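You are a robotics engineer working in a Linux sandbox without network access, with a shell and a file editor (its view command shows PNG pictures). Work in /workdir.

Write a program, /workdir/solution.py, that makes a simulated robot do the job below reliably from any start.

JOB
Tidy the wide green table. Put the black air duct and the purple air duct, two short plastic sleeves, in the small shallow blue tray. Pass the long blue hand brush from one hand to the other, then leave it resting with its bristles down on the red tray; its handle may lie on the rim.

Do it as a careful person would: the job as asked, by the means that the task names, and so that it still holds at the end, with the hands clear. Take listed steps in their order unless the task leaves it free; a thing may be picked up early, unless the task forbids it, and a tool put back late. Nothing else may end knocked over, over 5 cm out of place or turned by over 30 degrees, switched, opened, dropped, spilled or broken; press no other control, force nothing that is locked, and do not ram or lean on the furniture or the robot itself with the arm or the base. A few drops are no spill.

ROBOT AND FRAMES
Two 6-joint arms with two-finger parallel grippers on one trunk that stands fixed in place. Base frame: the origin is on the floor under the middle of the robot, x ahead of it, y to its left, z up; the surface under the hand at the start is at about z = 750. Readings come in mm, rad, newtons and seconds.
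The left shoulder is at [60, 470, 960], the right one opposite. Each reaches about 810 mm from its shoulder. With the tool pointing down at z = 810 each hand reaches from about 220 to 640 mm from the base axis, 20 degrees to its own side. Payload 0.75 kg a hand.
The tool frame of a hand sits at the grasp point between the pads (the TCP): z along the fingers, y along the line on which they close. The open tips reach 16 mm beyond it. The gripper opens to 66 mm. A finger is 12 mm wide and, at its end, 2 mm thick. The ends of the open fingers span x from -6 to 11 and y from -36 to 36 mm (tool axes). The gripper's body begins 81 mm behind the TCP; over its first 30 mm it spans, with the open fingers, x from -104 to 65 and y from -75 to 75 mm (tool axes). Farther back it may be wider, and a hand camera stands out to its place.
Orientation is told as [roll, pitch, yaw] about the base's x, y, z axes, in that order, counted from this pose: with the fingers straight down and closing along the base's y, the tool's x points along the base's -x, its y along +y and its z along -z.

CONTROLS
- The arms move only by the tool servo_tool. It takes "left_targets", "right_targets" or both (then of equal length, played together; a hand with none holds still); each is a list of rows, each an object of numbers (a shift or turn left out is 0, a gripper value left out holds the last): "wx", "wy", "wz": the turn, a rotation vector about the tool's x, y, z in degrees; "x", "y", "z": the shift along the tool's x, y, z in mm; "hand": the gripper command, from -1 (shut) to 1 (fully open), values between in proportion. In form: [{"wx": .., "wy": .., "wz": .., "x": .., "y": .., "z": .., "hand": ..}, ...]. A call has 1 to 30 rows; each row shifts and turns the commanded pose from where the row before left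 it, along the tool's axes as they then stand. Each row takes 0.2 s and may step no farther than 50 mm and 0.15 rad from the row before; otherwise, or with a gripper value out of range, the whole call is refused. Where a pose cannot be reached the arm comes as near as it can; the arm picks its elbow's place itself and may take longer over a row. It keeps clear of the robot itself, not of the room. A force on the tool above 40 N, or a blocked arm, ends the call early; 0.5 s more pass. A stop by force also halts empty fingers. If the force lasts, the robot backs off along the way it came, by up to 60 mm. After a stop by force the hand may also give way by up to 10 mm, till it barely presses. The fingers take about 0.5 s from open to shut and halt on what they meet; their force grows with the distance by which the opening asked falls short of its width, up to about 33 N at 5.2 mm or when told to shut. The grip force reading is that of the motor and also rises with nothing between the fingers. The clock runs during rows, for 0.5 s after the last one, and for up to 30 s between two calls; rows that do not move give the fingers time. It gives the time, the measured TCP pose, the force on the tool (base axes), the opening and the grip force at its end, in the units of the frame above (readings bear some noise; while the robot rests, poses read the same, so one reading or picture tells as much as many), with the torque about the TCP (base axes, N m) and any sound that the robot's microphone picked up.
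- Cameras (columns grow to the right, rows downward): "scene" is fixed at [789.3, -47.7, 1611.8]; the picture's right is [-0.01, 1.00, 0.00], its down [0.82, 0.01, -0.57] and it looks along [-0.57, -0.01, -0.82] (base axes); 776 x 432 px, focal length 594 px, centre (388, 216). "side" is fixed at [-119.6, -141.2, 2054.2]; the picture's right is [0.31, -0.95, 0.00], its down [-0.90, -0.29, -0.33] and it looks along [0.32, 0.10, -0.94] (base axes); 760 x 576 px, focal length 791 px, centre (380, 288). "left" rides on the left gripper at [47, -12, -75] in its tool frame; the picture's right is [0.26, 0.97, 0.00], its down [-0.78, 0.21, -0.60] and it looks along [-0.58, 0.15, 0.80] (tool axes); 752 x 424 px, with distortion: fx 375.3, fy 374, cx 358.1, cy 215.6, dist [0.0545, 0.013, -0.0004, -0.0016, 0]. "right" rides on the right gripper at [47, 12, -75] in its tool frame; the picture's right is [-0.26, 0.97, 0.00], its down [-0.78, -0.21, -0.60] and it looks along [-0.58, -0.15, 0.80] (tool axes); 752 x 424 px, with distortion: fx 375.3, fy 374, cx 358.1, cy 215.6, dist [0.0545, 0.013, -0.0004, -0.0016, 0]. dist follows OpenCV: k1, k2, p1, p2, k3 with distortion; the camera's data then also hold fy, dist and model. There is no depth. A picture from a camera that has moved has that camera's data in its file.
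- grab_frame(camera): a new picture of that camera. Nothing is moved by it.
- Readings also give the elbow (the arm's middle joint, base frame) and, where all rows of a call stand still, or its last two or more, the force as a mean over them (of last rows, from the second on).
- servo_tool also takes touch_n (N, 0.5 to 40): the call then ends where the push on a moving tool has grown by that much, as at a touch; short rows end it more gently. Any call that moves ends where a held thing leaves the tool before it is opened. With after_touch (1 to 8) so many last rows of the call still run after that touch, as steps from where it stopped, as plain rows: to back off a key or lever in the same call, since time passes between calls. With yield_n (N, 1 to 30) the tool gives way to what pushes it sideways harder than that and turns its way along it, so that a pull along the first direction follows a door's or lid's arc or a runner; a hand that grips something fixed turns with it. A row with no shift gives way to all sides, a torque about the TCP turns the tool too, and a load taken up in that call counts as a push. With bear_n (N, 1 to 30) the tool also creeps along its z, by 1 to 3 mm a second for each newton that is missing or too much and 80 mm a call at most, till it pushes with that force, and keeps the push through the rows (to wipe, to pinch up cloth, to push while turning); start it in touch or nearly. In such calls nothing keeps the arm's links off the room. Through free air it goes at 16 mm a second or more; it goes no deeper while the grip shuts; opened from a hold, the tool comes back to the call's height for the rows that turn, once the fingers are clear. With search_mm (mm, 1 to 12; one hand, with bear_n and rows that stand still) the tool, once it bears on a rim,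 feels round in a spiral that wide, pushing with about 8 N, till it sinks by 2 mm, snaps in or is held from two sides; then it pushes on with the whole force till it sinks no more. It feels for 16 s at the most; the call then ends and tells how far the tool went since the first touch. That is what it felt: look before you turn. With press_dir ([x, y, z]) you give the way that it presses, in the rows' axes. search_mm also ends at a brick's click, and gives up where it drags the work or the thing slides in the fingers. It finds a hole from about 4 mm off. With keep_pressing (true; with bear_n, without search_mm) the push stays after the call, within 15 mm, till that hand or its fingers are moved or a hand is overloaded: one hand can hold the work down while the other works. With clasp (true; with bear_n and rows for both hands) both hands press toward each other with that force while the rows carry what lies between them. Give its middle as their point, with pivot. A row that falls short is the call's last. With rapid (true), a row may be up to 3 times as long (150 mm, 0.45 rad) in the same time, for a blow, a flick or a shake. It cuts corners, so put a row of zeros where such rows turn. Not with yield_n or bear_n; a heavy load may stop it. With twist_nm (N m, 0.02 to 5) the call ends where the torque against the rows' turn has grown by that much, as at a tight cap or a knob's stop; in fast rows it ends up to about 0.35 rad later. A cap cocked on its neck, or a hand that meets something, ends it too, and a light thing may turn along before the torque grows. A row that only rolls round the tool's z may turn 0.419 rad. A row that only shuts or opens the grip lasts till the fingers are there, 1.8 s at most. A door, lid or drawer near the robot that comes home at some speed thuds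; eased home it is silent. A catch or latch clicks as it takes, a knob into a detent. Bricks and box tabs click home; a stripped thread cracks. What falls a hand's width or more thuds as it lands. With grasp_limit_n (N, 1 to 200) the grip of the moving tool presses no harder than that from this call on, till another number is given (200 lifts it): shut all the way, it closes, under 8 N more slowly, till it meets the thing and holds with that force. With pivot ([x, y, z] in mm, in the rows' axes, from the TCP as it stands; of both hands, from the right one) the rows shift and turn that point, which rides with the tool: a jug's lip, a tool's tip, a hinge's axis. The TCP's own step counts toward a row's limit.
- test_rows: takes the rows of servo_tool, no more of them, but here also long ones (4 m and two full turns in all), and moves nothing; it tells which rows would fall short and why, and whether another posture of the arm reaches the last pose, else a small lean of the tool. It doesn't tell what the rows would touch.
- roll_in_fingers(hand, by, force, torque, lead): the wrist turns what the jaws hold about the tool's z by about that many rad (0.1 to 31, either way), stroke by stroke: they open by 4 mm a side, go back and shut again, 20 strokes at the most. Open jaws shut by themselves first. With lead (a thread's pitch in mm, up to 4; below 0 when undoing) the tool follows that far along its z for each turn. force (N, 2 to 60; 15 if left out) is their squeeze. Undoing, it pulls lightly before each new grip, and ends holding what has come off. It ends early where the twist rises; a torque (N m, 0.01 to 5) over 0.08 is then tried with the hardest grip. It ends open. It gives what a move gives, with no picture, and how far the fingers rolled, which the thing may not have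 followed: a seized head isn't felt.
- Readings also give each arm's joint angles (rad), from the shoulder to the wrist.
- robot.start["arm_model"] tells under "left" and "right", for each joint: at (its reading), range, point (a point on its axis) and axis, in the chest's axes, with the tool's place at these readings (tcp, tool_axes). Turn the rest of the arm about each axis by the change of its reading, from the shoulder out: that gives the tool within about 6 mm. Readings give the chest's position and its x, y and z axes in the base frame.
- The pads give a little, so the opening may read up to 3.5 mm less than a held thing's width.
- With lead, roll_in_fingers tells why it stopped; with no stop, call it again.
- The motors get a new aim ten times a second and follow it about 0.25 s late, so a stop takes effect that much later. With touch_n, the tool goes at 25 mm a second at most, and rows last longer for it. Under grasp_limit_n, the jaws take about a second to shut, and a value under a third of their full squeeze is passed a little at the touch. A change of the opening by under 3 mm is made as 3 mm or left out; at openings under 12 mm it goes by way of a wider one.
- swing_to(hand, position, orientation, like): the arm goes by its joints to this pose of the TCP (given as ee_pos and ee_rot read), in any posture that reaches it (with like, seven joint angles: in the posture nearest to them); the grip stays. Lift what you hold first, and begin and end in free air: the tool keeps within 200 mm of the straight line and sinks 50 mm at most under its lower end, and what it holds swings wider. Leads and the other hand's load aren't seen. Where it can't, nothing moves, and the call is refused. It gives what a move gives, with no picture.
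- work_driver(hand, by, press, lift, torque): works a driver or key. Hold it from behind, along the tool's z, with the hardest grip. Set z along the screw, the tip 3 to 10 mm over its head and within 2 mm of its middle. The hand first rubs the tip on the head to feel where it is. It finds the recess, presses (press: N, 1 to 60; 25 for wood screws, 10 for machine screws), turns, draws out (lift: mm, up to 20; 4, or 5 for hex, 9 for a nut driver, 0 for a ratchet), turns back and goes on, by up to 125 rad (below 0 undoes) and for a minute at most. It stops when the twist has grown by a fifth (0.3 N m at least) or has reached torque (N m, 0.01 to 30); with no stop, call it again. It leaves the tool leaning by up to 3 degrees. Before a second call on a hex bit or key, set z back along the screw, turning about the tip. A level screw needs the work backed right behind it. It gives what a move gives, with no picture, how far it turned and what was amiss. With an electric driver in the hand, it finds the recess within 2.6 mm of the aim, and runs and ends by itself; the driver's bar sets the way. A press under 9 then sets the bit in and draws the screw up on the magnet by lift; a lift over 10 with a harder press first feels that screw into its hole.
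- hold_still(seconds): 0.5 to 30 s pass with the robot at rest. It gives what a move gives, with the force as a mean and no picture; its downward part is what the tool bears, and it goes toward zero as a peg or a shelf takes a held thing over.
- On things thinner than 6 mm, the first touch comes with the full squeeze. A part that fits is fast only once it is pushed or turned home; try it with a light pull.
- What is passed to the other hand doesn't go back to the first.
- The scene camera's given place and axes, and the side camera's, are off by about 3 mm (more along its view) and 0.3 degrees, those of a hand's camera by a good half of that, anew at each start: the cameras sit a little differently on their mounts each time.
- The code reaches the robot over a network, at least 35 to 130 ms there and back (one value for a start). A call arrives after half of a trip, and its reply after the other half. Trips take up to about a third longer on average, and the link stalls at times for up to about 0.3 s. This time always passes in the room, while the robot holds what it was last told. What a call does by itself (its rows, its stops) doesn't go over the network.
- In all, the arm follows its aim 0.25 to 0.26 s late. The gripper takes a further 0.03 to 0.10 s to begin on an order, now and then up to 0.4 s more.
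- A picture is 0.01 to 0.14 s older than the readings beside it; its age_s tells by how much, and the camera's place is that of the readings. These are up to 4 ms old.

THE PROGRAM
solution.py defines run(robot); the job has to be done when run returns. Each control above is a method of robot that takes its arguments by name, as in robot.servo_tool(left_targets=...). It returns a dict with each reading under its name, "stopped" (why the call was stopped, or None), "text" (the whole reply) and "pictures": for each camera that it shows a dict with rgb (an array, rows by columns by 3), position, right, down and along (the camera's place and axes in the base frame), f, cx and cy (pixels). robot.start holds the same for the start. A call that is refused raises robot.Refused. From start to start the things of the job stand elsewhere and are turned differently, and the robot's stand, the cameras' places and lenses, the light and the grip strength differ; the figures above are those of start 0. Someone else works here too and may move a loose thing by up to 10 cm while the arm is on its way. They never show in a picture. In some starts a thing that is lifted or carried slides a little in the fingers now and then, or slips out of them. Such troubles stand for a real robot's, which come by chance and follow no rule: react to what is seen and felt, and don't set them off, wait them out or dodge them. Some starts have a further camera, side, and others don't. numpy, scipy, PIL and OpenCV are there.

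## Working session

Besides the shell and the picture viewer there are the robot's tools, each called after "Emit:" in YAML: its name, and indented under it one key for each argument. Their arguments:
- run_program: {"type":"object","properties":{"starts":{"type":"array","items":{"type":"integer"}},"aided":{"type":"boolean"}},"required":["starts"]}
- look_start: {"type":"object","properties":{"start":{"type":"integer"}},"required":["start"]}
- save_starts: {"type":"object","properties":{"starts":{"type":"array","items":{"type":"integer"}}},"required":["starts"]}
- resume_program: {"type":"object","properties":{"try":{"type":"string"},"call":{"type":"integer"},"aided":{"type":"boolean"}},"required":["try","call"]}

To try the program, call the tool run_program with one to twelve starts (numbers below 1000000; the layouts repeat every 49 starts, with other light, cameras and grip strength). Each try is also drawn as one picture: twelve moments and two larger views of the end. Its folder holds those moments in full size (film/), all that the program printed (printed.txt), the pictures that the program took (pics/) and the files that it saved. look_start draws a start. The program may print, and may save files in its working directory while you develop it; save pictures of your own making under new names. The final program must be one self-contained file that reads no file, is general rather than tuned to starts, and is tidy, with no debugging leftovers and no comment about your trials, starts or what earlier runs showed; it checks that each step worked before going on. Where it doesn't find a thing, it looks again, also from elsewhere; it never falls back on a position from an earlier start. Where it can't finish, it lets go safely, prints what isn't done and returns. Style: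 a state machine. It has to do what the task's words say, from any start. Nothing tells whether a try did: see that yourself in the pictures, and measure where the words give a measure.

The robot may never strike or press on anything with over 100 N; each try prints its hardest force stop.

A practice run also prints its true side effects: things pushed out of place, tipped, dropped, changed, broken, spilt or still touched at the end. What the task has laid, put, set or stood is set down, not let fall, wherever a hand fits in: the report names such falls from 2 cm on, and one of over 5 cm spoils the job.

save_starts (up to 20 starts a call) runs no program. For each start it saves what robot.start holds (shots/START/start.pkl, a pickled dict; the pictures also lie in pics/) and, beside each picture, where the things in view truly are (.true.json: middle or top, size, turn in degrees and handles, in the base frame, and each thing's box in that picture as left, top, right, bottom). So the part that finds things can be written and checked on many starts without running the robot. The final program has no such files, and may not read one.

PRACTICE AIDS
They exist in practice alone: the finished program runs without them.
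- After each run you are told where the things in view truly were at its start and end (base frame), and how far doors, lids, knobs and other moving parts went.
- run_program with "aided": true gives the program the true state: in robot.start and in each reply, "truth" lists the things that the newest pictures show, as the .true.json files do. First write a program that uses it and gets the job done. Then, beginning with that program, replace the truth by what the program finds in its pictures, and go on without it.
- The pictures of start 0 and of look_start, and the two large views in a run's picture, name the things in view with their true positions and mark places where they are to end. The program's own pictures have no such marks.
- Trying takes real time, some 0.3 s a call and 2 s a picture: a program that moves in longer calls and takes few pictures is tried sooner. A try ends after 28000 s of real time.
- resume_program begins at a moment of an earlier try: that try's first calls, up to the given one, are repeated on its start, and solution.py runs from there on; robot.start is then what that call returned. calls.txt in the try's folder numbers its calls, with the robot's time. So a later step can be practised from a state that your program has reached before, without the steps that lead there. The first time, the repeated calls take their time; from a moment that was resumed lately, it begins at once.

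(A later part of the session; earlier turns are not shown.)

```bash
cd /workdir && cat src/60_job.py
```

```text
# ------------------------------------------------------------------ the job

MOST_SETBACKS = 14   # for each thing
MOST_STEPS = 400
FAIR_COST = 40.0     # where the plain way costs more, the thing may first be moved to a better spot
CRAMPED_COST = 14.0  # where reaching round the brush costs more, it may first be pulled out into the open
SWAP_COST = 35.0     # for a giver of the brush that is not the first hand to have held it


class Job:
    """The state machine. Each state is a method that does one step, checks it and returns the next state."""

    def __init__(self, robot):
        self.robot, self.world = robot, World(robot)
        things = self.world.things
        self.left, self.right = (self.world.arms[side] for side in ("left", "right"))
        self.red, self.blue, self.brush = (things[name] for name in ("red tray", "blue tray", "brush"))
        self.ducts = [things["black duct"], things["purple duct"]]
        self.trays = {**dict.fromkeys(self.ducts, self.blue), self.brush: self.red}   # in the order of the job
        self.setbacks = dict.fromkeys(self.trays, 0)
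        self.done = set()         # the things that have been set down in their trays and seen there
        self.unseen = {self.blue}   # the things that are yet to be looked at closely
        self.shifted = set()      # the things that have been moved to a better spot
        self.pulls = 0            # how often the brush has been pulled along the table
        self.giver = None         # the hand that first held the brush
        self.taker = None         # the hand that it has been passed to
        self.thing = self.ducts[0]
        self.arm = self.grip = None
        self.purpose = None       # the state that deals with the thing once it is held
        self.stopped_arm = None

    def run(self):
        state = self.survey
        for _ in range(MOST_STEPS):
            self.world.debug_state(self, state)  # DEV
            try:
                state = state()
            except Stopped as stop:
                self.stopped_arm, state = stop.arm, self.recover
            if state is None:
                break
        for arm in (self.left, self.right):
            self.unload(arm)
        undone = [thing.name for thing in self.trays if thing not in self.done]
        print("Not done: " + ", ".join(undone) if undone else "The job is done.")

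    # ---- steps that several states share

    def setback(self, state, weight=1):
        """Counts a failed step, and goes on with this state unless there have been too many."""
        self.setbacks[self.thing] += weight
        return state if self.setbacks[self.thing] < MOST_SETBACKS else self.choose

    def park(self, arm):
        sign = 1 if arm is self.left else -1
        spot = pose((340, sign * 400, 980), tool_axes(-sign * 0.25))
        if not arm.load and distance(arm.pose, spot) > 30:
            self.world.travel(arm, spot)

    def lose(self, thing):
        """Forgets where a thing is and how it lies."""
        thing.pose, thing.askew = None, True
        self.unseen.add(thing)
        self.done.discard(thing)
        self.shifted.discard(thing)

    def look_down_on(self, points, height, thing):
        """Seeks a thing with the camera of the free hand that gets the better view of the points."""
        world = self.world
        plans = [(*plan_lookout(world, arm, points, height), arm) for arm in (self.left, self.right) if not arm.load]
        _, view, arm = min(plans, key=lambda plan: plan[0])
        if view is None:
            return None
        self.park(world.other(arm))
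        arm.set_opening(FULL_OPENING)
        world.travel(arm, view)
        return world.look(arm, thing, anew=True)

    def back_off_to_view(self, arm, thing, T):
        """Takes the hand to where it sees the thing, turned as T and back from it."""
        view = plan_view(self.world, arm, [T], carry(thing.pose, thing.points))[1]
        self.world.travel(arm, T @ pose((0, 0, -100)) if view is None else view)

    def reach_in(self, arm, thing, opening):
        """Brings the open fingers round the thing, looking on the way; tells whether they got there."""
        def goal(back=0.0):
            return thing.pose @ self.grip.pose @ pose((0, 0, -back))

        world = self.world
        if abs(arm.opening - opening) > 2:
            arm.set_opening(opening)
        arm.move(goal(STAND_OFF + 6), within=8.0)
        for back in (STAND_OFF - 10, 0.0, 0.0):
            expected, changes = goal(), world.changes
            if world.look(arm, thing) is False or offset(goal(), expected, 60) > 15 or world.changes > changes:
                return False
            if arm.miss(goal()) < 3.5:
                return True
            arm.move(goal(back), pace=9.0, within=2.0)
            world.debug_miss(arm, back, arm.miss(goal(back)))  # DEV
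            if arm.miss(goal(back)) > 7:
                break
        if arm.miss(goal()) > 5:
            arm.troubles.append(goal())
            return False
        return True

    def take_hold(self, arm, thing, opening):
        """Reaches in and shuts the fingers; tells whether they hold the thing, and else draws them back."""
        if self.reach_in(arm, thing, opening):
            arm.set_opening(0.0)
            if -6 < arm.opening - self.grip.width < 10:
                arm.take(thing, self.grip)
                return True
            arm.troubles.append(arm.pose)
            arm.set_opening(max(opening, arm.opening + 6))
        arm.draw_back(60)
        return False

    def let_go(self, arm, side):
        """Opens the fingers by so much a side and draws them back."""
        arm.load = None
        arm.ease_open(2 * side)
        arm.draw_back(50)

    def above(self, arm, place, level):
        """The hand's pose with the held thing over a place, and all of it higher than this level."""
        goal = place @ inverse(arm.grip)
        return shifted(goal, UP * (level - arm.points(goal)[-len(arm.load.points):, 2].min()))

    def set_down(self, arm, place, side):
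        """Lowers the held thing onto its place and lets it go."""
        thing, goal = arm.load, place @ inverse(arm.grip)
        above = min(arm.pose[2, 3] - goal[2, 3], 30.0)
        arm.move(shifted(goal, UP * above), pace=10.0, within=3.0)
        arm.move(shifted(goal, -1.5 * UP), pace=6.0)
        if arm.pose[2, 3] > goal[2, 3] + 3:
            arm.move(shifted(goal, -1.5 * UP), pace=6.0)
        thing.pose = shifted(place, (arm.pose - goal)[:3, 3] * (1, 1, 0))
        thing.askew = bool(place[2, 2] < 0.9999)
        self.let_go(arm, side)

    def unload(self, arm):
        """Lowers what the hand still holds onto whatever is below it, and lets it go."""
        if arm.load:
            points = carry(arm.pose @ arm.grip, arm.load.points)
            with suppress(Stopped):
                arm.move(shifted(arm.pose, (self.world.support(points) - points[:, 2]).max() * UP), pace=6.0)
            arm.load.pose, arm.load.askew = arm.pose @ arm.grip, True
            with suppress(Stopped):
                self.let_go(arm, 7)

    def in_its_tray(self, thing):
        """Tells whether a duct lies in the blue tray, or the brush has its bristles down in the red one."""
        tray = self.trays[thing]
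        if thing.pose is None or tray.pose is None:
            return False
        points = carry(thing.pose, thing.points)
        if thing is self.brush:
            points = points[thing.points[:, 2] < 1]
        low = points[:, 2].min() < TABLE_Z + TRAY_FLOOR + 14
        return low and tray.inset(points).min() > 2 and (thing is not self.brush or thing.pose[2, 2] > 0.9)

    def put_in(self, arm, tray, place, side):
        """Sets the held thing down at a place in a tray, unless that has moved or the thing has slid."""
        world, rim = self.world, TABLE_Z + tray.size[2]
        expected, in_tray = tray.pose, inverse(tray.pose) @ place
        world.travel(arm, self.above(arm, place, rim + 25))
        for last_look in (False, True):
            world.survey([tray] + [arm.load] * (arm.load is self.brush))
            if tray.pose is not None:
                world.look(arm, tray)
            if tray.pose is None or offset(tray.pose, expected, 80) > (6 if last_look else 15) or not arm.holds():
                return self.setback(self.choose)
            expected = tray.pose
            if not last_look:
                arm.move(self.above(arm, tray.pose @ in_tray, rim + 10), pace=10.0, within=3.0)
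        self.set_down(arm, tray.pose @ in_tray, side)
        return self.verify

    # ---- the states

    def survey(self):
        """Finds the things with the fixed cameras."""
        world = self.world
        world.survey([thing for thing in world.things.values() if thing not in self.done and not world.holder(thing)])
        return self.choose

    def choose(self):
        """Decides what comes next."""
        waiting = [t for t in self.trays if t not in self.done and self.setbacks[t] < MOST_SETBACKS]
        for arm in (self.left, self.right):
            if arm.load and not arm.holds():
                self.stopped_arm = arm
                return self.recover
            if arm.load:
                self.thing, self.arm = arm.load, arm
                if arm.load not in waiting:
                    return self.put_aside
                return self.search if self.trays[arm.load].pose is None else self.purpose
        if not waiting:
            return self.check
        thing = self.thing = waiting[0]
        if thing.pose is None or self.trays[thing].pose is None:
            return self.search
        if self.trays[thing] in self.unseen:
            return self.inspect
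        return self.study if thing in self.unseen else self.approach

    def search(self):
        """Looks again with the arms out of the way, and then with a hand's camera along the table."""
        missing = self.trays[self.thing] if self.trays[self.thing].pose is None else self.thing
        for arm in (self.left, self.right):
            self.park(arm)
        self.survey()
        if missing.pose is None and missing is self.thing and not missing.askew:
            self.lose(missing)
            self.survey()
        for y in (100, -100, 300, -300):
            if missing.pose is None:
                self.look_down_on(box(240, 480, y - 80, y + 80, TABLE_Z, TABLE_Z), 300, missing)
        if missing.pose is None:
            missing.not_at.clear()
        return self.setback(self.choose, 5 if missing.pose is None else 1)

    def inspect(self):
        """Looks closely at the small tray, which leaves the fingers little room."""
        tray = self.trays[self.thing]
        self.unseen.discard(tray)
        if self.look_down_on(carry(tray.pose, tray.points), 190, tray):
            return self.choose
        return self.setback(self.survey)

    def study(self):
        """Looks closely at a thing that has fallen, to learn how it lies."""
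        thing = self.thing
        place = thing.pose
        if self.look_down_on(carry(place, thing.points), 230 if thing is self.brush else 140, thing):
            self.unseen.discard(thing)
            return self.approach
        thing.not_at.append(place)
        self.lose(thing)
        return self.setback(self.choose)

    def spots(self, arm, lay):
        """The spots to which this hand may shift the thing, which lies or hangs so."""
        sequels = []
        for hand in self.hands() if self.thing is self.brush else ():
            cost, grip = handiest_grip(self.world, hand, passed=bool(self.taker))
            sequels += [(cost + SWAP_COST * (hand is not arm), hand, grip)] * bool(grip)
        return free_spots(self.world, self.thing, lay, sequels)

    def hands(self):
        """The hands that may pick the thing up: the brush does not go back once it has been passed."""
        return [self.taker] if self.thing is self.brush and self.taker else [self.left, self.right]

    def cramping(self, grip):
        """The cost of reaching round the thing with this grip."""
        return fetch_opening(self.world, self.thing, self.thing.pose, grip)[0] if grip else math.inf

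    def plan(self):
        """Chooses the hand and the grip for picking the thing up, and what is to follow."""
        world, thing = self.world, self.thing
        if thing is not self.brush:
            purpose, planner = self.stow, plan_duct_fetch
        else:
            purpose, planner = (self.lay, plan_brush_refetch) if self.taker else (self.present, plan_brush_fetch)
        limit, self.grip = MOST_COST, None
        for arm in [self.left] if purpose == self.stow else self.hands():
            swap = SWAP_COST * (purpose == self.present and self.giver is world.other(arm))
            cost, grip = planner(world, arm, thing, limit - swap)
            world.debug_plans([(cost, grip, arm)])  # DEV
            if grip:
                limit, self.arm, self.grip, self.purpose = cost + swap, arm, grip, purpose
        if limit > FAIR_COST and not (self.grip and thing in self.shifted):
            for arm in self.hands():
                cost, grip = plan_shift(world, arm, thing, carrying_grips(thing), self.spots(arm, thing.pose), limit)
                world.debug_plans([(cost, grip, arm)])  # DEV
                if grip:
                    limit, self.arm, self.grip, self.purpose = cost, arm, grip, self.shift
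        if thing is self.brush and not thing.askew and self.pulls < 2 and self.cramping(self.grip) > CRAMPED_COST:
            limit = MOST_COST
            for arm in self.hands():
                spots = pulled_spots(world, arm, thing, thing.pose)
                cost, grip = plan_shift(world, arm, thing, PULLING_GRIPS, spots, limit)
                world.debug_plans([(cost, grip, arm)])  # DEV
                if self.cramping(grip) < self.cramping(self.grip):
                    limit, self.arm, self.grip, self.purpose = cost, arm, grip, self.pull

    def approach(self):
        """Takes a hand to where it sees the thing from near its grip."""
        world, thing = self.world, self.thing
        self.plan()
        if self.grip is None:
            self.lose(thing)
            return self.setback(self.choose, 4)
        self.park(world.other(self.arm))
        place, changes, cramping = thing.pose, world.changes, self.cramping(self.grip)
        self.back_off_to_view(self.arm, thing, place @ self.grip.pose)
        if not world.look(self.arm, thing):
            thing.not_at.append(place)
            self.arm.troubles.append(place @ self.grip.pose)
            thing.pose = None
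            return self.setback(self.survey)
        if not thing.askew:
            world.near_edge = min(world.near_edge, carry(thing.pose, thing.middle)[0])
        as_planned = (offset(thing.pose, place, 100) < 22 and world.changes == changes
                      and self.cramping(self.grip) < max(cramping + 6, CRAMPED_COST))
        return self.pick if as_planned else self.setback(self.approach, 0.5)

    def pick(self):
        """Takes hold of the thing and lifts it."""
        arm, thing = self.arm, self.thing
        opening = fetch_opening(self.world, thing, thing.pose, self.grip)[1]
        if opening is None or not self.take_hold(arm, thing, opening):
            return self.setback(self.approach)
        thing.not_at, thing.witnesses = [], []
        if thing is self.brush:
            self.giver = self.giver or arm
        if self.purpose != self.pull:
            self.world.get_clear(arm)
            arm.move(shifted(arm.pose, 15 * UP), pace=8.0)
        return self.choose

    def stow(self):
        """Sets the held duct down in the blue tray."""
        world, arm = self.world, self.arm
        others = [duct for duct in self.ducts if duct is not self.thing and self.in_its_tray(duct)]
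        place = plan_stow(world, arm, alone=not others)
        return self.setback(self.shift, 3) if place is None else self.put_in(arm, self.blue, place, 4.5)

    def present(self):
        """Holds the brush out to the other hand."""
        world, giver = self.world, self.arm
        world.survey([self.red], forget=False)
        held, taker = inverse(giver.grip), world.other(giver)
        grip = plan_taking(world, giver, held, laying_costs(world, taker))[1]
        if grip is None:
            return self.setback(self.shift, 3)
        self.grip = grip
        world.travel(giver, plan_meeting(world, {giver: held, taker: grip.pose})[1] @ held)
        world.look(giver)
        world.survey([self.brush])
        rolled = abs(self.brush.pose[2, 1]) > 0.3
        return self.take_over if giver.holds() and not rolled else self.setback(self.choose, 0.5)

    def take_over(self):
        """The other hand takes hold of the brush, and the first lets go."""
        world, giver, brush = self.world, self.arm, self.brush
        taker = world.other(giver)
        self.back_off_to_view(taker, brush, brush.pose @ self.grip.pose)
        if not (world.look(taker, brush) and giver.holds() and self.take_hold(taker, brush, self.grip.width + 22)):
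            self.park(taker)
            return self.setback(self.choose)
        self.arm, self.purpose = taker, self.lay
        self.let_go(giver, 11)
        if taker.holds():
            self.taker = taker
            self.park(giver)
            world.look(taker)
            world.survey([brush])
        return self.choose

    def lay(self):
        """Lays the held brush down with its bristles in the red tray."""
        world, arm = self.world, self.arm
        self.taker = arm
        self.park(world.other(arm))
        place = plan_rest(world, arm, inverse(arm.grip), self.grip.width)[1]
        return self.setback(self.shift, 3) if place is None else self.put_in(arm, self.red, place, 7)

    def verify(self):
        """Makes sure that the thing which was set down rests in its tray."""
        world, arm, thing = self.world, self.arm, self.thing
        self.back_off_to_view(arm, thing, arm.pose @ pose((0, 0, 40)))
        seen = world.look(arm, thing)
        if not seen or not self.in_its_tray(thing):
            thing.askew = True
            seen = self.look_down_on(carry(thing.pose, thing.points), 230 if thing is self.brush else 140, thing)
        if not seen:
            self.lose(thing)
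        elif self.in_its_tray(thing):
            self.done.add(thing)
            return self.choose
        return self.setback(self.choose, 2)

    def shift(self):
        """Sets the held thing down on a free part of the table."""
        world, arm, thing = self.world, self.arm, self.thing
        spots = self.spots(arm, arm.pose @ arm.grip)
        place = plan_spot(world, arm, thing, inverse(arm.grip), arm.opening, spots)[1]
        if place is None:
            return self.setback(self.survey, 6)
        world.travel(arm, self.above(arm, place, TABLE_Z + 20))
        world.look(arm)
        self.set_down(arm, place, 7)
        self.shifted.add(thing)
        return self.setback(self.choose)

    def pull(self):
        """Pulls the brush along the table by its handle, out of a slot that leaves the fingers no room."""
        world, arm, brush = self.world, self.arm, self.brush
        lay = arm.pose @ arm.grip
        place = plan_spot(world, arm, brush, inverse(arm.grip), arm.opening, pulled_spots(world, arm, brush, lay))[1]
        self.pulls += 1
        if place is None:
            self.let_go(arm, 4.5)
        else:
            along = heading(yaw_of(lay))
            arm.move(shifted(arm.pose, along * (along @ (place - lay)[:3, 3]) + 4 * UP), pace=10.0)
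            self.set_down(arm, place, 7)
        return self.setback(self.choose)

    def recover(self):
        """After a move has been stopped: notes what has fallen, and gets the hand clear."""
        world, arm = self.world, self.stopped_arm
        self.setbacks[self.thing] += 1
        world.note(self.robot.hold_still(seconds=1.0))
        fallen = [hand for hand in (self.left, self.right) if hand.load and not hand.holds()]
        for hand in fallen:
            self.lose(hand.load)
            hand.load = None
        if not fallen:
            arm.troubles.append(arm.pose)
        if self.setbacks[self.thing] > 2 * MOST_SETBACKS:
            return None
        if arm.load:
            arm.move(shifted(arm.pose, 15 * UP + arm.relief()), pace=8.0)
            return self.choose
        arm.set_opening(arm.opening + 10)
        arm.draw_back(40)
        for hand in (self.left, self.right):
            self.park(hand)
        return self.survey

    def put_aside(self):
        """Gives the held thing up: it is set down on a free spot, or else on whatever is below it."""
        if self.setbacks[self.thing] < MOST_SETBACKS + 4:
            self.shift()
        self.unload(self.arm)
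        return self.choose

    def check(self):
        """Takes the hands away and makes sure that everything is still in its tray."""
        world = self.world
        for arm in (self.left, self.right):
            self.park(arm)
        places = {thing: thing.pose for thing in self.done}
        world.survey([self.red, self.blue] + list(self.done))
        for thing, place in places.items():
            if not self.in_its_tray(thing):
                self.thing, thing.pose, thing.askew = thing, place, True
                height = 230 if thing is self.brush else 140
                if not (self.look_down_on(carry(place, thing.points), height, thing) and self.in_its_tray(thing)):
                    self.lose(thing)
                    return self.setback(self.choose, 2)
        for arm in (self.left, self.right):
            self.park(arm)
        return None


def run(robot):
    Job(robot).run()
```

```bash
cd /workdir && cat src/45_world.py
```

```text
# ------------------------------------------------------------------ what is known of the table

def loose(shift, angle):
    """The spread of a pose that may be off in every way."""
    return np.diag([shift] * 3 + [angle] * 3)


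RIGID = loose(1e-3, 1e-5)


def at_rest(thing, T, shift, angle):
    """The spread of a thing that rests at T: on something level, unless it lies askew."""
    if not thing.askew:
        return np.diag([shift, shift, 0.3, 1e-3, 1e-3, angle if thing.period else 1e-4])
    turns = T[:3, :3].T * np.array([[angle], [angle], [angle if thing.period else 1e-4]])
    return block_diag(np.diag([shift, shift, shift / 3]), turns)


def in_fingers(hand, T, shift, angle):
    """The spread of a held thing at T: it may slide and pivot between the pads, and be off in every way."""
    x, y, z = hand[:3, :3].T
    pivot = np.r_[np.cross(y, T[:3, 3] - hand[:3, 3]), y]
    return np.vstack([loose(shift, angle), np.r_[5 * x, 0, 0, 0], np.r_[5 * z, 0, 0, 0], 0.14 * pivot])


def distance(A, B):
    return np.linalg.norm(A[:2, 3] - B[:2, 3])


def gap(points, bodies):
    """The least distance between the points and the bodies, up to 40 mm; below zero they overlap."""
    low, high = points.min(axis=0), points.max(axis=0)
    least = 40.0
    for solid, T, _ in bodies:
        corners = carry(T, solid.corners)
        near_low, near_high = corners.min(axis=0) - max(least, 0), corners.max(axis=0) + max(least, 0)
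        if (near_low < high).all() and (low < near_high).all():
            near = points[((near_low < points) & (points < near_high)).all(axis=1)]
            least = solid.depth(carry(inverse(T), near)).min(initial=least)
    return least


def room_to_rise(points, bodies, way=UP):
    return min(gap(points + height * way, bodies) for height in (10, 20, 35, 55, 80))


def overhung(points, bodies):
    """Tells whether the points would come too near to one of the bodies if they rose straight up."""
    return room_to_rise(points, bodies) < min(gap(points, bodies), 7) - 1.5


class World:
    """The things' poses and the arms, kept up to date from the pictures and the readings."""

    def __init__(self, robot):
        self.robot = robot
        self.things = make_things()
        self.arms = {side: Arm(robot, side, self.note) for side in ("left", "right")}
        self.fixed = [c for c in ("scene", "side") if c in robot.start["pictures"]]
        self.camera_poses = {}
        self.last_views = {}        # of the fixed cameras
        self.cells = np.stack(np.meshgrid(np.arange(*WORK_AREA[:2], 8.0), np.arange(*WORK_AREA[2:], 8.0),
                                          [TABLE_Z + 20], indexing="ij"), -1)[:, :, 0]
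        self.white = np.zeros(self.cells.shape[:2], np.uint8)
        self.charted = np.zeros(self.white.size, bool)   # the cells that a fixed camera has shown
        self.clutter_away = np.full(self.white.shape, 100.0, np.float32)
        self.changes = 0            # how often a thing has been found elsewhere than it was
        self.near_edge = math.inf   # the table is known to reach this near to the robot

    def note(self, reply):
        for arm in self.arms.values():
            arm.update(reply)

    def other(self, arm):
        return next(a for a in self.arms.values() if a is not arm)

    def holder(self, thing):
        return next((arm for arm in self.arms.values() if arm.load is thing), None)

    def resting(self):
        return [t for t in self.things.values() if t.pose is not None and not self.holder(t)]

    def in_the_way(self, thing=None):
        """The bodies of the resting things but this one."""
        return [(s, t.pose, 1.0) for t in self.resting() if t is not thing for s in t.obstacle]

    def obstacles(self, but=None):
        return self.in_the_way(but) + [(PLATFORM, np.eye(4), 0.0)]

    def around(self, arm):
        """All that this arm has to keep clear of, the other arm and its load included."""
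        other = self.other(arm)
        load = [(s, other.pose @ other.grip, 0.0) for s in other.load.obstacle] if other.load else []
        return self.obstacles() + other.bodies(0.0) + load

    def support(self, points):
        """The height of the table or the tray under each point."""
        height = np.full(len(points), TABLE_Z)
        for tray in self.resting():
            if tray.size:
                inset = tray.inset(points)
                height += np.where(inset > TRAY_RIM, TRAY_FLOOR, tray.size[2]) * (inset > 0)
        return height

    def note_clutter(self, view, fixed):
        """Marks where this picture shows the white parts that are no business of the job.

        A hand's camera only fills in what the fixed ones miss, and only from above: glare looks white, too.
        """
        cells = self.cells.reshape(-1, 3)
        at = view.project(cells)
        known = view.inside(at)
        if not fixed:
            known &= ~self.charted & (unit(view.pose[:3, 3] - cells)[:, 2] > 0.5)
        known[known] = ~view.blocked(cells[known], self.in_the_way())
        self.charted |= known & fixed
        if known.any():
            self.white.reshape(-1)[known] = sample(view.maps["white"], at[known]) > 0.5
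        solid = cv2.morphologyEx(self.white, cv2.MORPH_OPEN, np.ones((2, 2), np.uint8))
        self.clutter_away = 8.0 * np.minimum(cv2.distanceTransform(1 - solid, cv2.DIST_L2, 3), 12) - 4

    def clutter_gap(self, points):
        at = np.clip((points[:, :2] - self.cells[0, 0, :2]) / 8, 0, np.array(self.white.shape) - 1)
        return np.maximum(sample(self.clutter_away, at[:, ::-1]), points[:, 2] - TABLE_Z - CLUTTER_HEIGHT).min()

    def view(self, camera):
        picture = self.robot.grab_frame(camera=camera)["pictures"][camera]
        view = View(picture)
        view.standing = [(PLATFORM, np.eye(4), 0.0)]
        for arm in self.arms.values():
            if arm.side == camera:
                arm.see_at(view.pose @ inverse(arm.camera))
                view.pose = arm.pose @ arm.camera
                view.riding = [(s, inverse(arm.camera) @ T, 1.5) for s, T in hand_bodies(arm.opening, with_palm=False)]
            else:
                view.standing += arm.bodies(4.0)
        view.pose = self.camera_poses.get(camera, view.pose)
        return view

    def loads(self, but=None):
        """The bodies of the held things but this one."""
        return [(s, arm.pose @ arm.grip, 4.0) for arm in self.arms.values()
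                if arm.load and arm.load is not but for s in arm.load.obstacle]

    def refine(self, view, thing, T, reaches, spread):
        """Fits one thing to a picture, from the pose T on."""
        guess = Guess(thing, T, spread)
        guess.hiders = self.in_the_way(thing) + self.loads(thing)
        jiggle(view, guess)
        fit(view, [guess], RIGID, reaches)
        return guess

    def match_brush(self, views, point, starts):
        """Fits the brush, however it lies about a point, to all these pictures at once: its pose and its score."""
        brush, tray = self.things["brush"], self.things["blue tray"]
        lookalikes = [] if tray.pose is None else [(s, tray.pose, 6.0) for s in tray.shape.solids]
        return match_brush([Silhouette(v, point, self.in_the_way(brush), lookalikes) for v in views], starts)

    def ways_to_lie(self, view, thing, T):
        """The poses in which a thing may lie if it shows about where it would at T, each with a spread and a score."""
        if not thing.askew:
            return [(T, at_rest(thing, T, 12.0, 0.12), 1.0)]
        point = standing(*T[:2, 3], yaw_of(T), TABLE_Z + thing.top)
        starts = [point @ pose(-attitude @ thing.middle * (0, 1, 1), attitude) for attitude in thing.attitudes]
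        if thing.name == "brush":
            T, score = self.match_brush([view] + [w for w in thing.witnesses if w is not view], point[:3, 3], starts)
            return [(T, at_rest(thing, T, 3.0, 0.03), score / 200)]
        depth = np.r_[unit(view.pose[:3, 3] - point[:3, 3]) * thing.top / 2, 0, 0, 0]
        return [(T, np.vstack([at_rest(thing, T, 12.0, 0.2), depth]), 1.0) for T in starts]

    def seek(self, view, thing):
        """Seeks a thing all over a picture: its pose and how surely it is there, or None."""
        places = search(view, thing, self.in_the_way(thing) + self.loads(thing))
        if thing.askew and thing.pose is not None:
            places.append((standing(*carry(thing.pose, thing.middle * (0, 0, 1))[:2], yaw_of(thing.pose)), 0.7))
        best = None
        for place, score in places:
            for T, spread, credit in self.ways_to_lie(view, thing, place):
                guess = self.refine(view, thing, T, (10, 6, 4, 3), spread)
                merit = score ** (0.3 if thing.askew else 1) * credit * (0.1 + guess.closeness)
                merit *= min(1.0, 2 * guess.in_view / guess.whole)
                if thing.pose is not None:
                    merit /= 1 + (distance(guess.pose, thing.pose) / 120) ** 2
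                self.debug_seek(thing, place, merit, guess)  # DEV
                shunned = any(distance(guess.pose, wrong) < 25 for wrong in thing.not_at)
                if guess.confirmed() and score * guess.share > 0.2 and not shunned and (not best or merit > best[1]):
                    best = guess.pose, merit
        return best

    def find_near(self, view, thing):
        """Where a picture shows a thing: near where it was, or else anywhere; None where it doesn't."""
        if thing.pose is not None:
            guess = self.refine(view, thing, thing.pose, (16, 10, 6, 4, 3), at_rest(thing, thing.pose, 12.0, 0.06))
            if guess.confirmed() and guess.share > 0.72:
                return guess.pose
            if thing.size and guess.in_view < 0.4 * guess.whole:
                return None
        found = self.seek(view, thing)
        return found and found[0]

    def track(self, view, holder, shift, angle):
        """Finds how a thing now sits in the fingers; tells whether the picture shows it there."""
        thing, T = holder.load, holder.pose @ holder.grip
        guess = self.refine(view, thing, T, (16, 10, 6, 4, 3), in_fingers(holder.pose, T, shift, angle))
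        if guess.confirmed():
            holder.grip = inverse(holder.pose) @ guess.pose
        thing.pose = holder.pose @ holder.grip
        return guess

    def relocate(self, thing, T):
        """Notes that a thing has been moved, and with a tray what lies in it."""
        if thing.pose is not None and T is not None:
            if offset(T, thing.pose, 80) < 9 and not thing.askew:
                return
            for inner in self.resting() if thing.size else ():
                if not inner.size and thing.inset(carry(inner.pose, inner.middle)) > 0:
                    turned = wrap(yaw_of(T) - yaw_of(thing.pose), math.pi)
                    inner.pose = standing(*T[:2, 3], turned) @ shifted(inner.pose, -thing.pose[:3, 3])
        thing.pose, thing.doubt = T, ROUGH
        self.changes += 1

    def find_again(self, views, thing):
        """Where the fixed cameras show a thing; its last pose where they can't tell, None where it is gone."""
        gone = thing.pose is None
        if not gone:
            spread = at_rest(thing, thing.pose, 10.0, 0.06)
            checks = [self.refine(view, thing, thing.pose, (5, 3, 3), spread) for view in views]
            best = max(checks, key=lambda g: g.seen * g.confirmed())
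            if best.confirmed() and not (thing.period and best.doubtful()):
                return thing.pose if thing.askew and offset(best.pose, thing.pose, 80) < 15 else best.pose
            gone = not best.confirmed() and any(g.refuted() for g in checks)
            if not (gone or thing.period and any(g.doubtful() for g in checks)):
                return thing.pose
        thing.witnesses = views if thing.askew else []
        found = [s for s in (self.seek(view, thing) for view in views) if s]
        return max(found, key=lambda s: s[1])[0] if found else None if gone else thing.pose

    def calibrate(self):
        """Fits the fixed cameras' last pictures to where the hands' cameras have since shown the things to be."""
        for camera, view in self.last_views.items():
            guesses = [Guess(t, t.pose, at_rest(t, t.pose, t.doubt / 2, t.doubt / 300))
                       for t in self.resting() if not t.askew]
            align(view, guesses, 0.015)
            fit(view, guesses, loose(4.0, 0.005), (8, 6, 4, 3))
            if sum(g.confirmed() for g in guesses) >= 2 and not any(g.doubtful() and g.whole > 80 for g in guesses):
                self.camera_poses[camera] = view.pose
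            self.debug(view, guesses + [Guess(t, t.pose, RIGID) for t in self.resting() if t.askew], None, camera)  # DEV

    def survey(self, things, forget=True):
        """Checks these things with the fixed cameras, and seeks those that are not where they were."""
        self.calibrate()
        views = self.last_views = {camera: self.view(camera) for camera in self.fixed}
        for thing in things:
            if self.holder(thing):
                self.track(views["scene"], self.holder(thing), 2.0, 0.02)
                self.debug(views["scene"], [DEV["tracked"]], None, "held")  # DEV
                continue
            T = self.find_again(list(views.values()), thing)
            if T is not thing.pose and (forget or T is not None):
                self.relocate(thing, T)
        for view in views.values():
            self.note_clutter(view, fixed=True)

    def bearings(self, arm):
        """A new picture of a hand's camera, with that camera and the resting things fitted to it."""
        widest, play = (0.05, loose(4.0, 0.02)) if arm.skew_known else (0.17, loose(9.0, 0.05))
        for last_try in (False, True):
            view = self.view(arm.side)
            expected, changes = view.pose, self.changes
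            guesses = {t: Guess(t, t.pose, at_rest(t, t.pose, t.doubt, t.doubt / 150))
                       for t in self.resting() if not t.askew}
            askew = [(s, t.pose, 4.0) for t in self.resting() if t.askew for s in t.obstacle]
            for guess in guesses.values():
                guess.hiders = self.loads() + askew
            align(view, list(guesses.values()), widest)
            for thing, guess in guesses.items():
                if thing.doubt > SURE:
                    jiggle(view, guess)
            fit(view, list(guesses.values()), play, (16, 12, 8, 5, 3))
            jumped = arm.skew_known and offset(view.pose, expected, 150) > 14
            suspects = [t for t, g in guesses.items() if g.doubtful() or jumped and g.in_view]
            if suspects and not last_try:
                self.debug(view, list(guesses.values()), arm, "suspect")  # DEV
                self.survey(suspects, forget=False)
            if self.changes == changes:
                break
        if not any(g.confirmed() for g in guesses.values()):
            view.pose = expected
        return view, guesses, expected, play

    def look(self, arm, target=None, anew=False):
        """Takes a picture with a hand's camera, to learn the hand's true pose and the things' poses.

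        Tells whether the target is there: True, False, or None where the picture leaves it open.
        """
        view, guesses, expected, play = self.bearings(arm)
        marks = {t: g for t, g in guesses.items() if g.confirmed()}
        if target and not (target in marks or target.askew or self.holder(target)):
            T = self.find_near(view, target)
            if T is not None:
                marks[target] = guesses[target] = Guess(target, T, at_rest(target, T, 6.0, 0.05))
        if marks:
            fit(view, list(marks.values()), play, (4, 3, 3), expected)
            arm.skew = step_between(arm.reading, view.pose @ inverse(arm.camera))
            arm.skew_known = True
        for thing, guess in marks.items():
            thing.pose, thing.doubt = guess.pose, SURE if guess.seen > 0.3 * guess.whole else thing.doubt
        if target and target.askew and not self.holder(target):
            found = self.seek(view, target) if anew else None
            T = found[0] if found else target.pose
            if T is not None:
                guesses[target] = self.refine(view, target, T, (10, 6, 4, 3), at_rest(target, T, 5.0, 0.05))
                target.pose = guesses[target].pose if guesses[target].confirmed() else target.pose
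        for holder in self.arms.values():
            if holder.load:
                guesses[holder.load] = self.track(view, holder, *((1.0, 0.01) if holder is arm else (5.0, 0.03)))
        if not self.loads():
            self.note_clutter(view, fixed=False)
        self.debug(view, list(guesses.values()), arm)  # DEV
        guess = guesses.get(target)
        return None if guess is None else True if guess.confirmed() else False if guess.refuted() else None

    def get_clear(self, arm):
        """Takes a hand aslant out from under whatever is over it or over its load."""
        points, bodies = arm.points(arm.pose), self.around(arm)
        if overhung(points, bodies):
            slants = [UP + lean * heading(k * math.pi / 4) for lean in (0.5, 1.0, 2.0) for k in range(8)]
            way = max([UP] + [w for w in slants if arm.strain(shifted(arm.pose, 30 * w)) < math.inf],
                      key=lambda w: min(room_to_rise(points, bodies, w), 14) - 2 * np.linalg.norm(w))
            height = next((h for h in (15, 30, 45) if room_to_rise(points + h * way, bodies) > 10), 60)
            self.debug_clear(arm, way, height)  # DEV
            arm.move(shifted(arm.pose, height * way), pace=8.0)

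    def travel(self, arm, goal):
        """Takes a hand to a pose, as low as the things and the other arm allow."""
        self.get_clear(arm)
        bodies, pace = self.around(arm), 24.0 if arm.load else 40.0

        def room(T):
            points = arm.points(T)
            return min(gap(points, bodies), self.clutter_gap(points), points[:, 2].min() - TABLE_Z)

        def raised(T, level):
            return shifted(T, UP * max(level - T[2, 3], 0.0))

        def routes():
            for level in min(arm.pose[2, 3], goal[2, 3]) + np.array([0, 15, 30, 45, 60, 80, 100, 130, 170, 220]):
                start, end = raised(arm.pose, level), raised(goal, level)
                for path in arm.ways(arm.link.solve(arm.as_read(start), arm.q), end, pace):
                    yield min(room(T) for T in [start] + [arm.pose_at(q) for q in path]), start, path, end

        best = None
        for route in routes():
            best = route if best is None or route[0] > best[0] + 2 else best
            if best[0] >= TRAVEL_ROOM:
                break
        _, start, path, end = best
        self.debug_route(arm, best)  # DEV
        if start[2, 3] > arm.pose[2, 3] + 1:
            arm.move(start, pace / 2)
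        arm.follow(path)
        if end[2, 3] > goal[2, 3] + 1:
            arm.move(goal, pace / 2)
```

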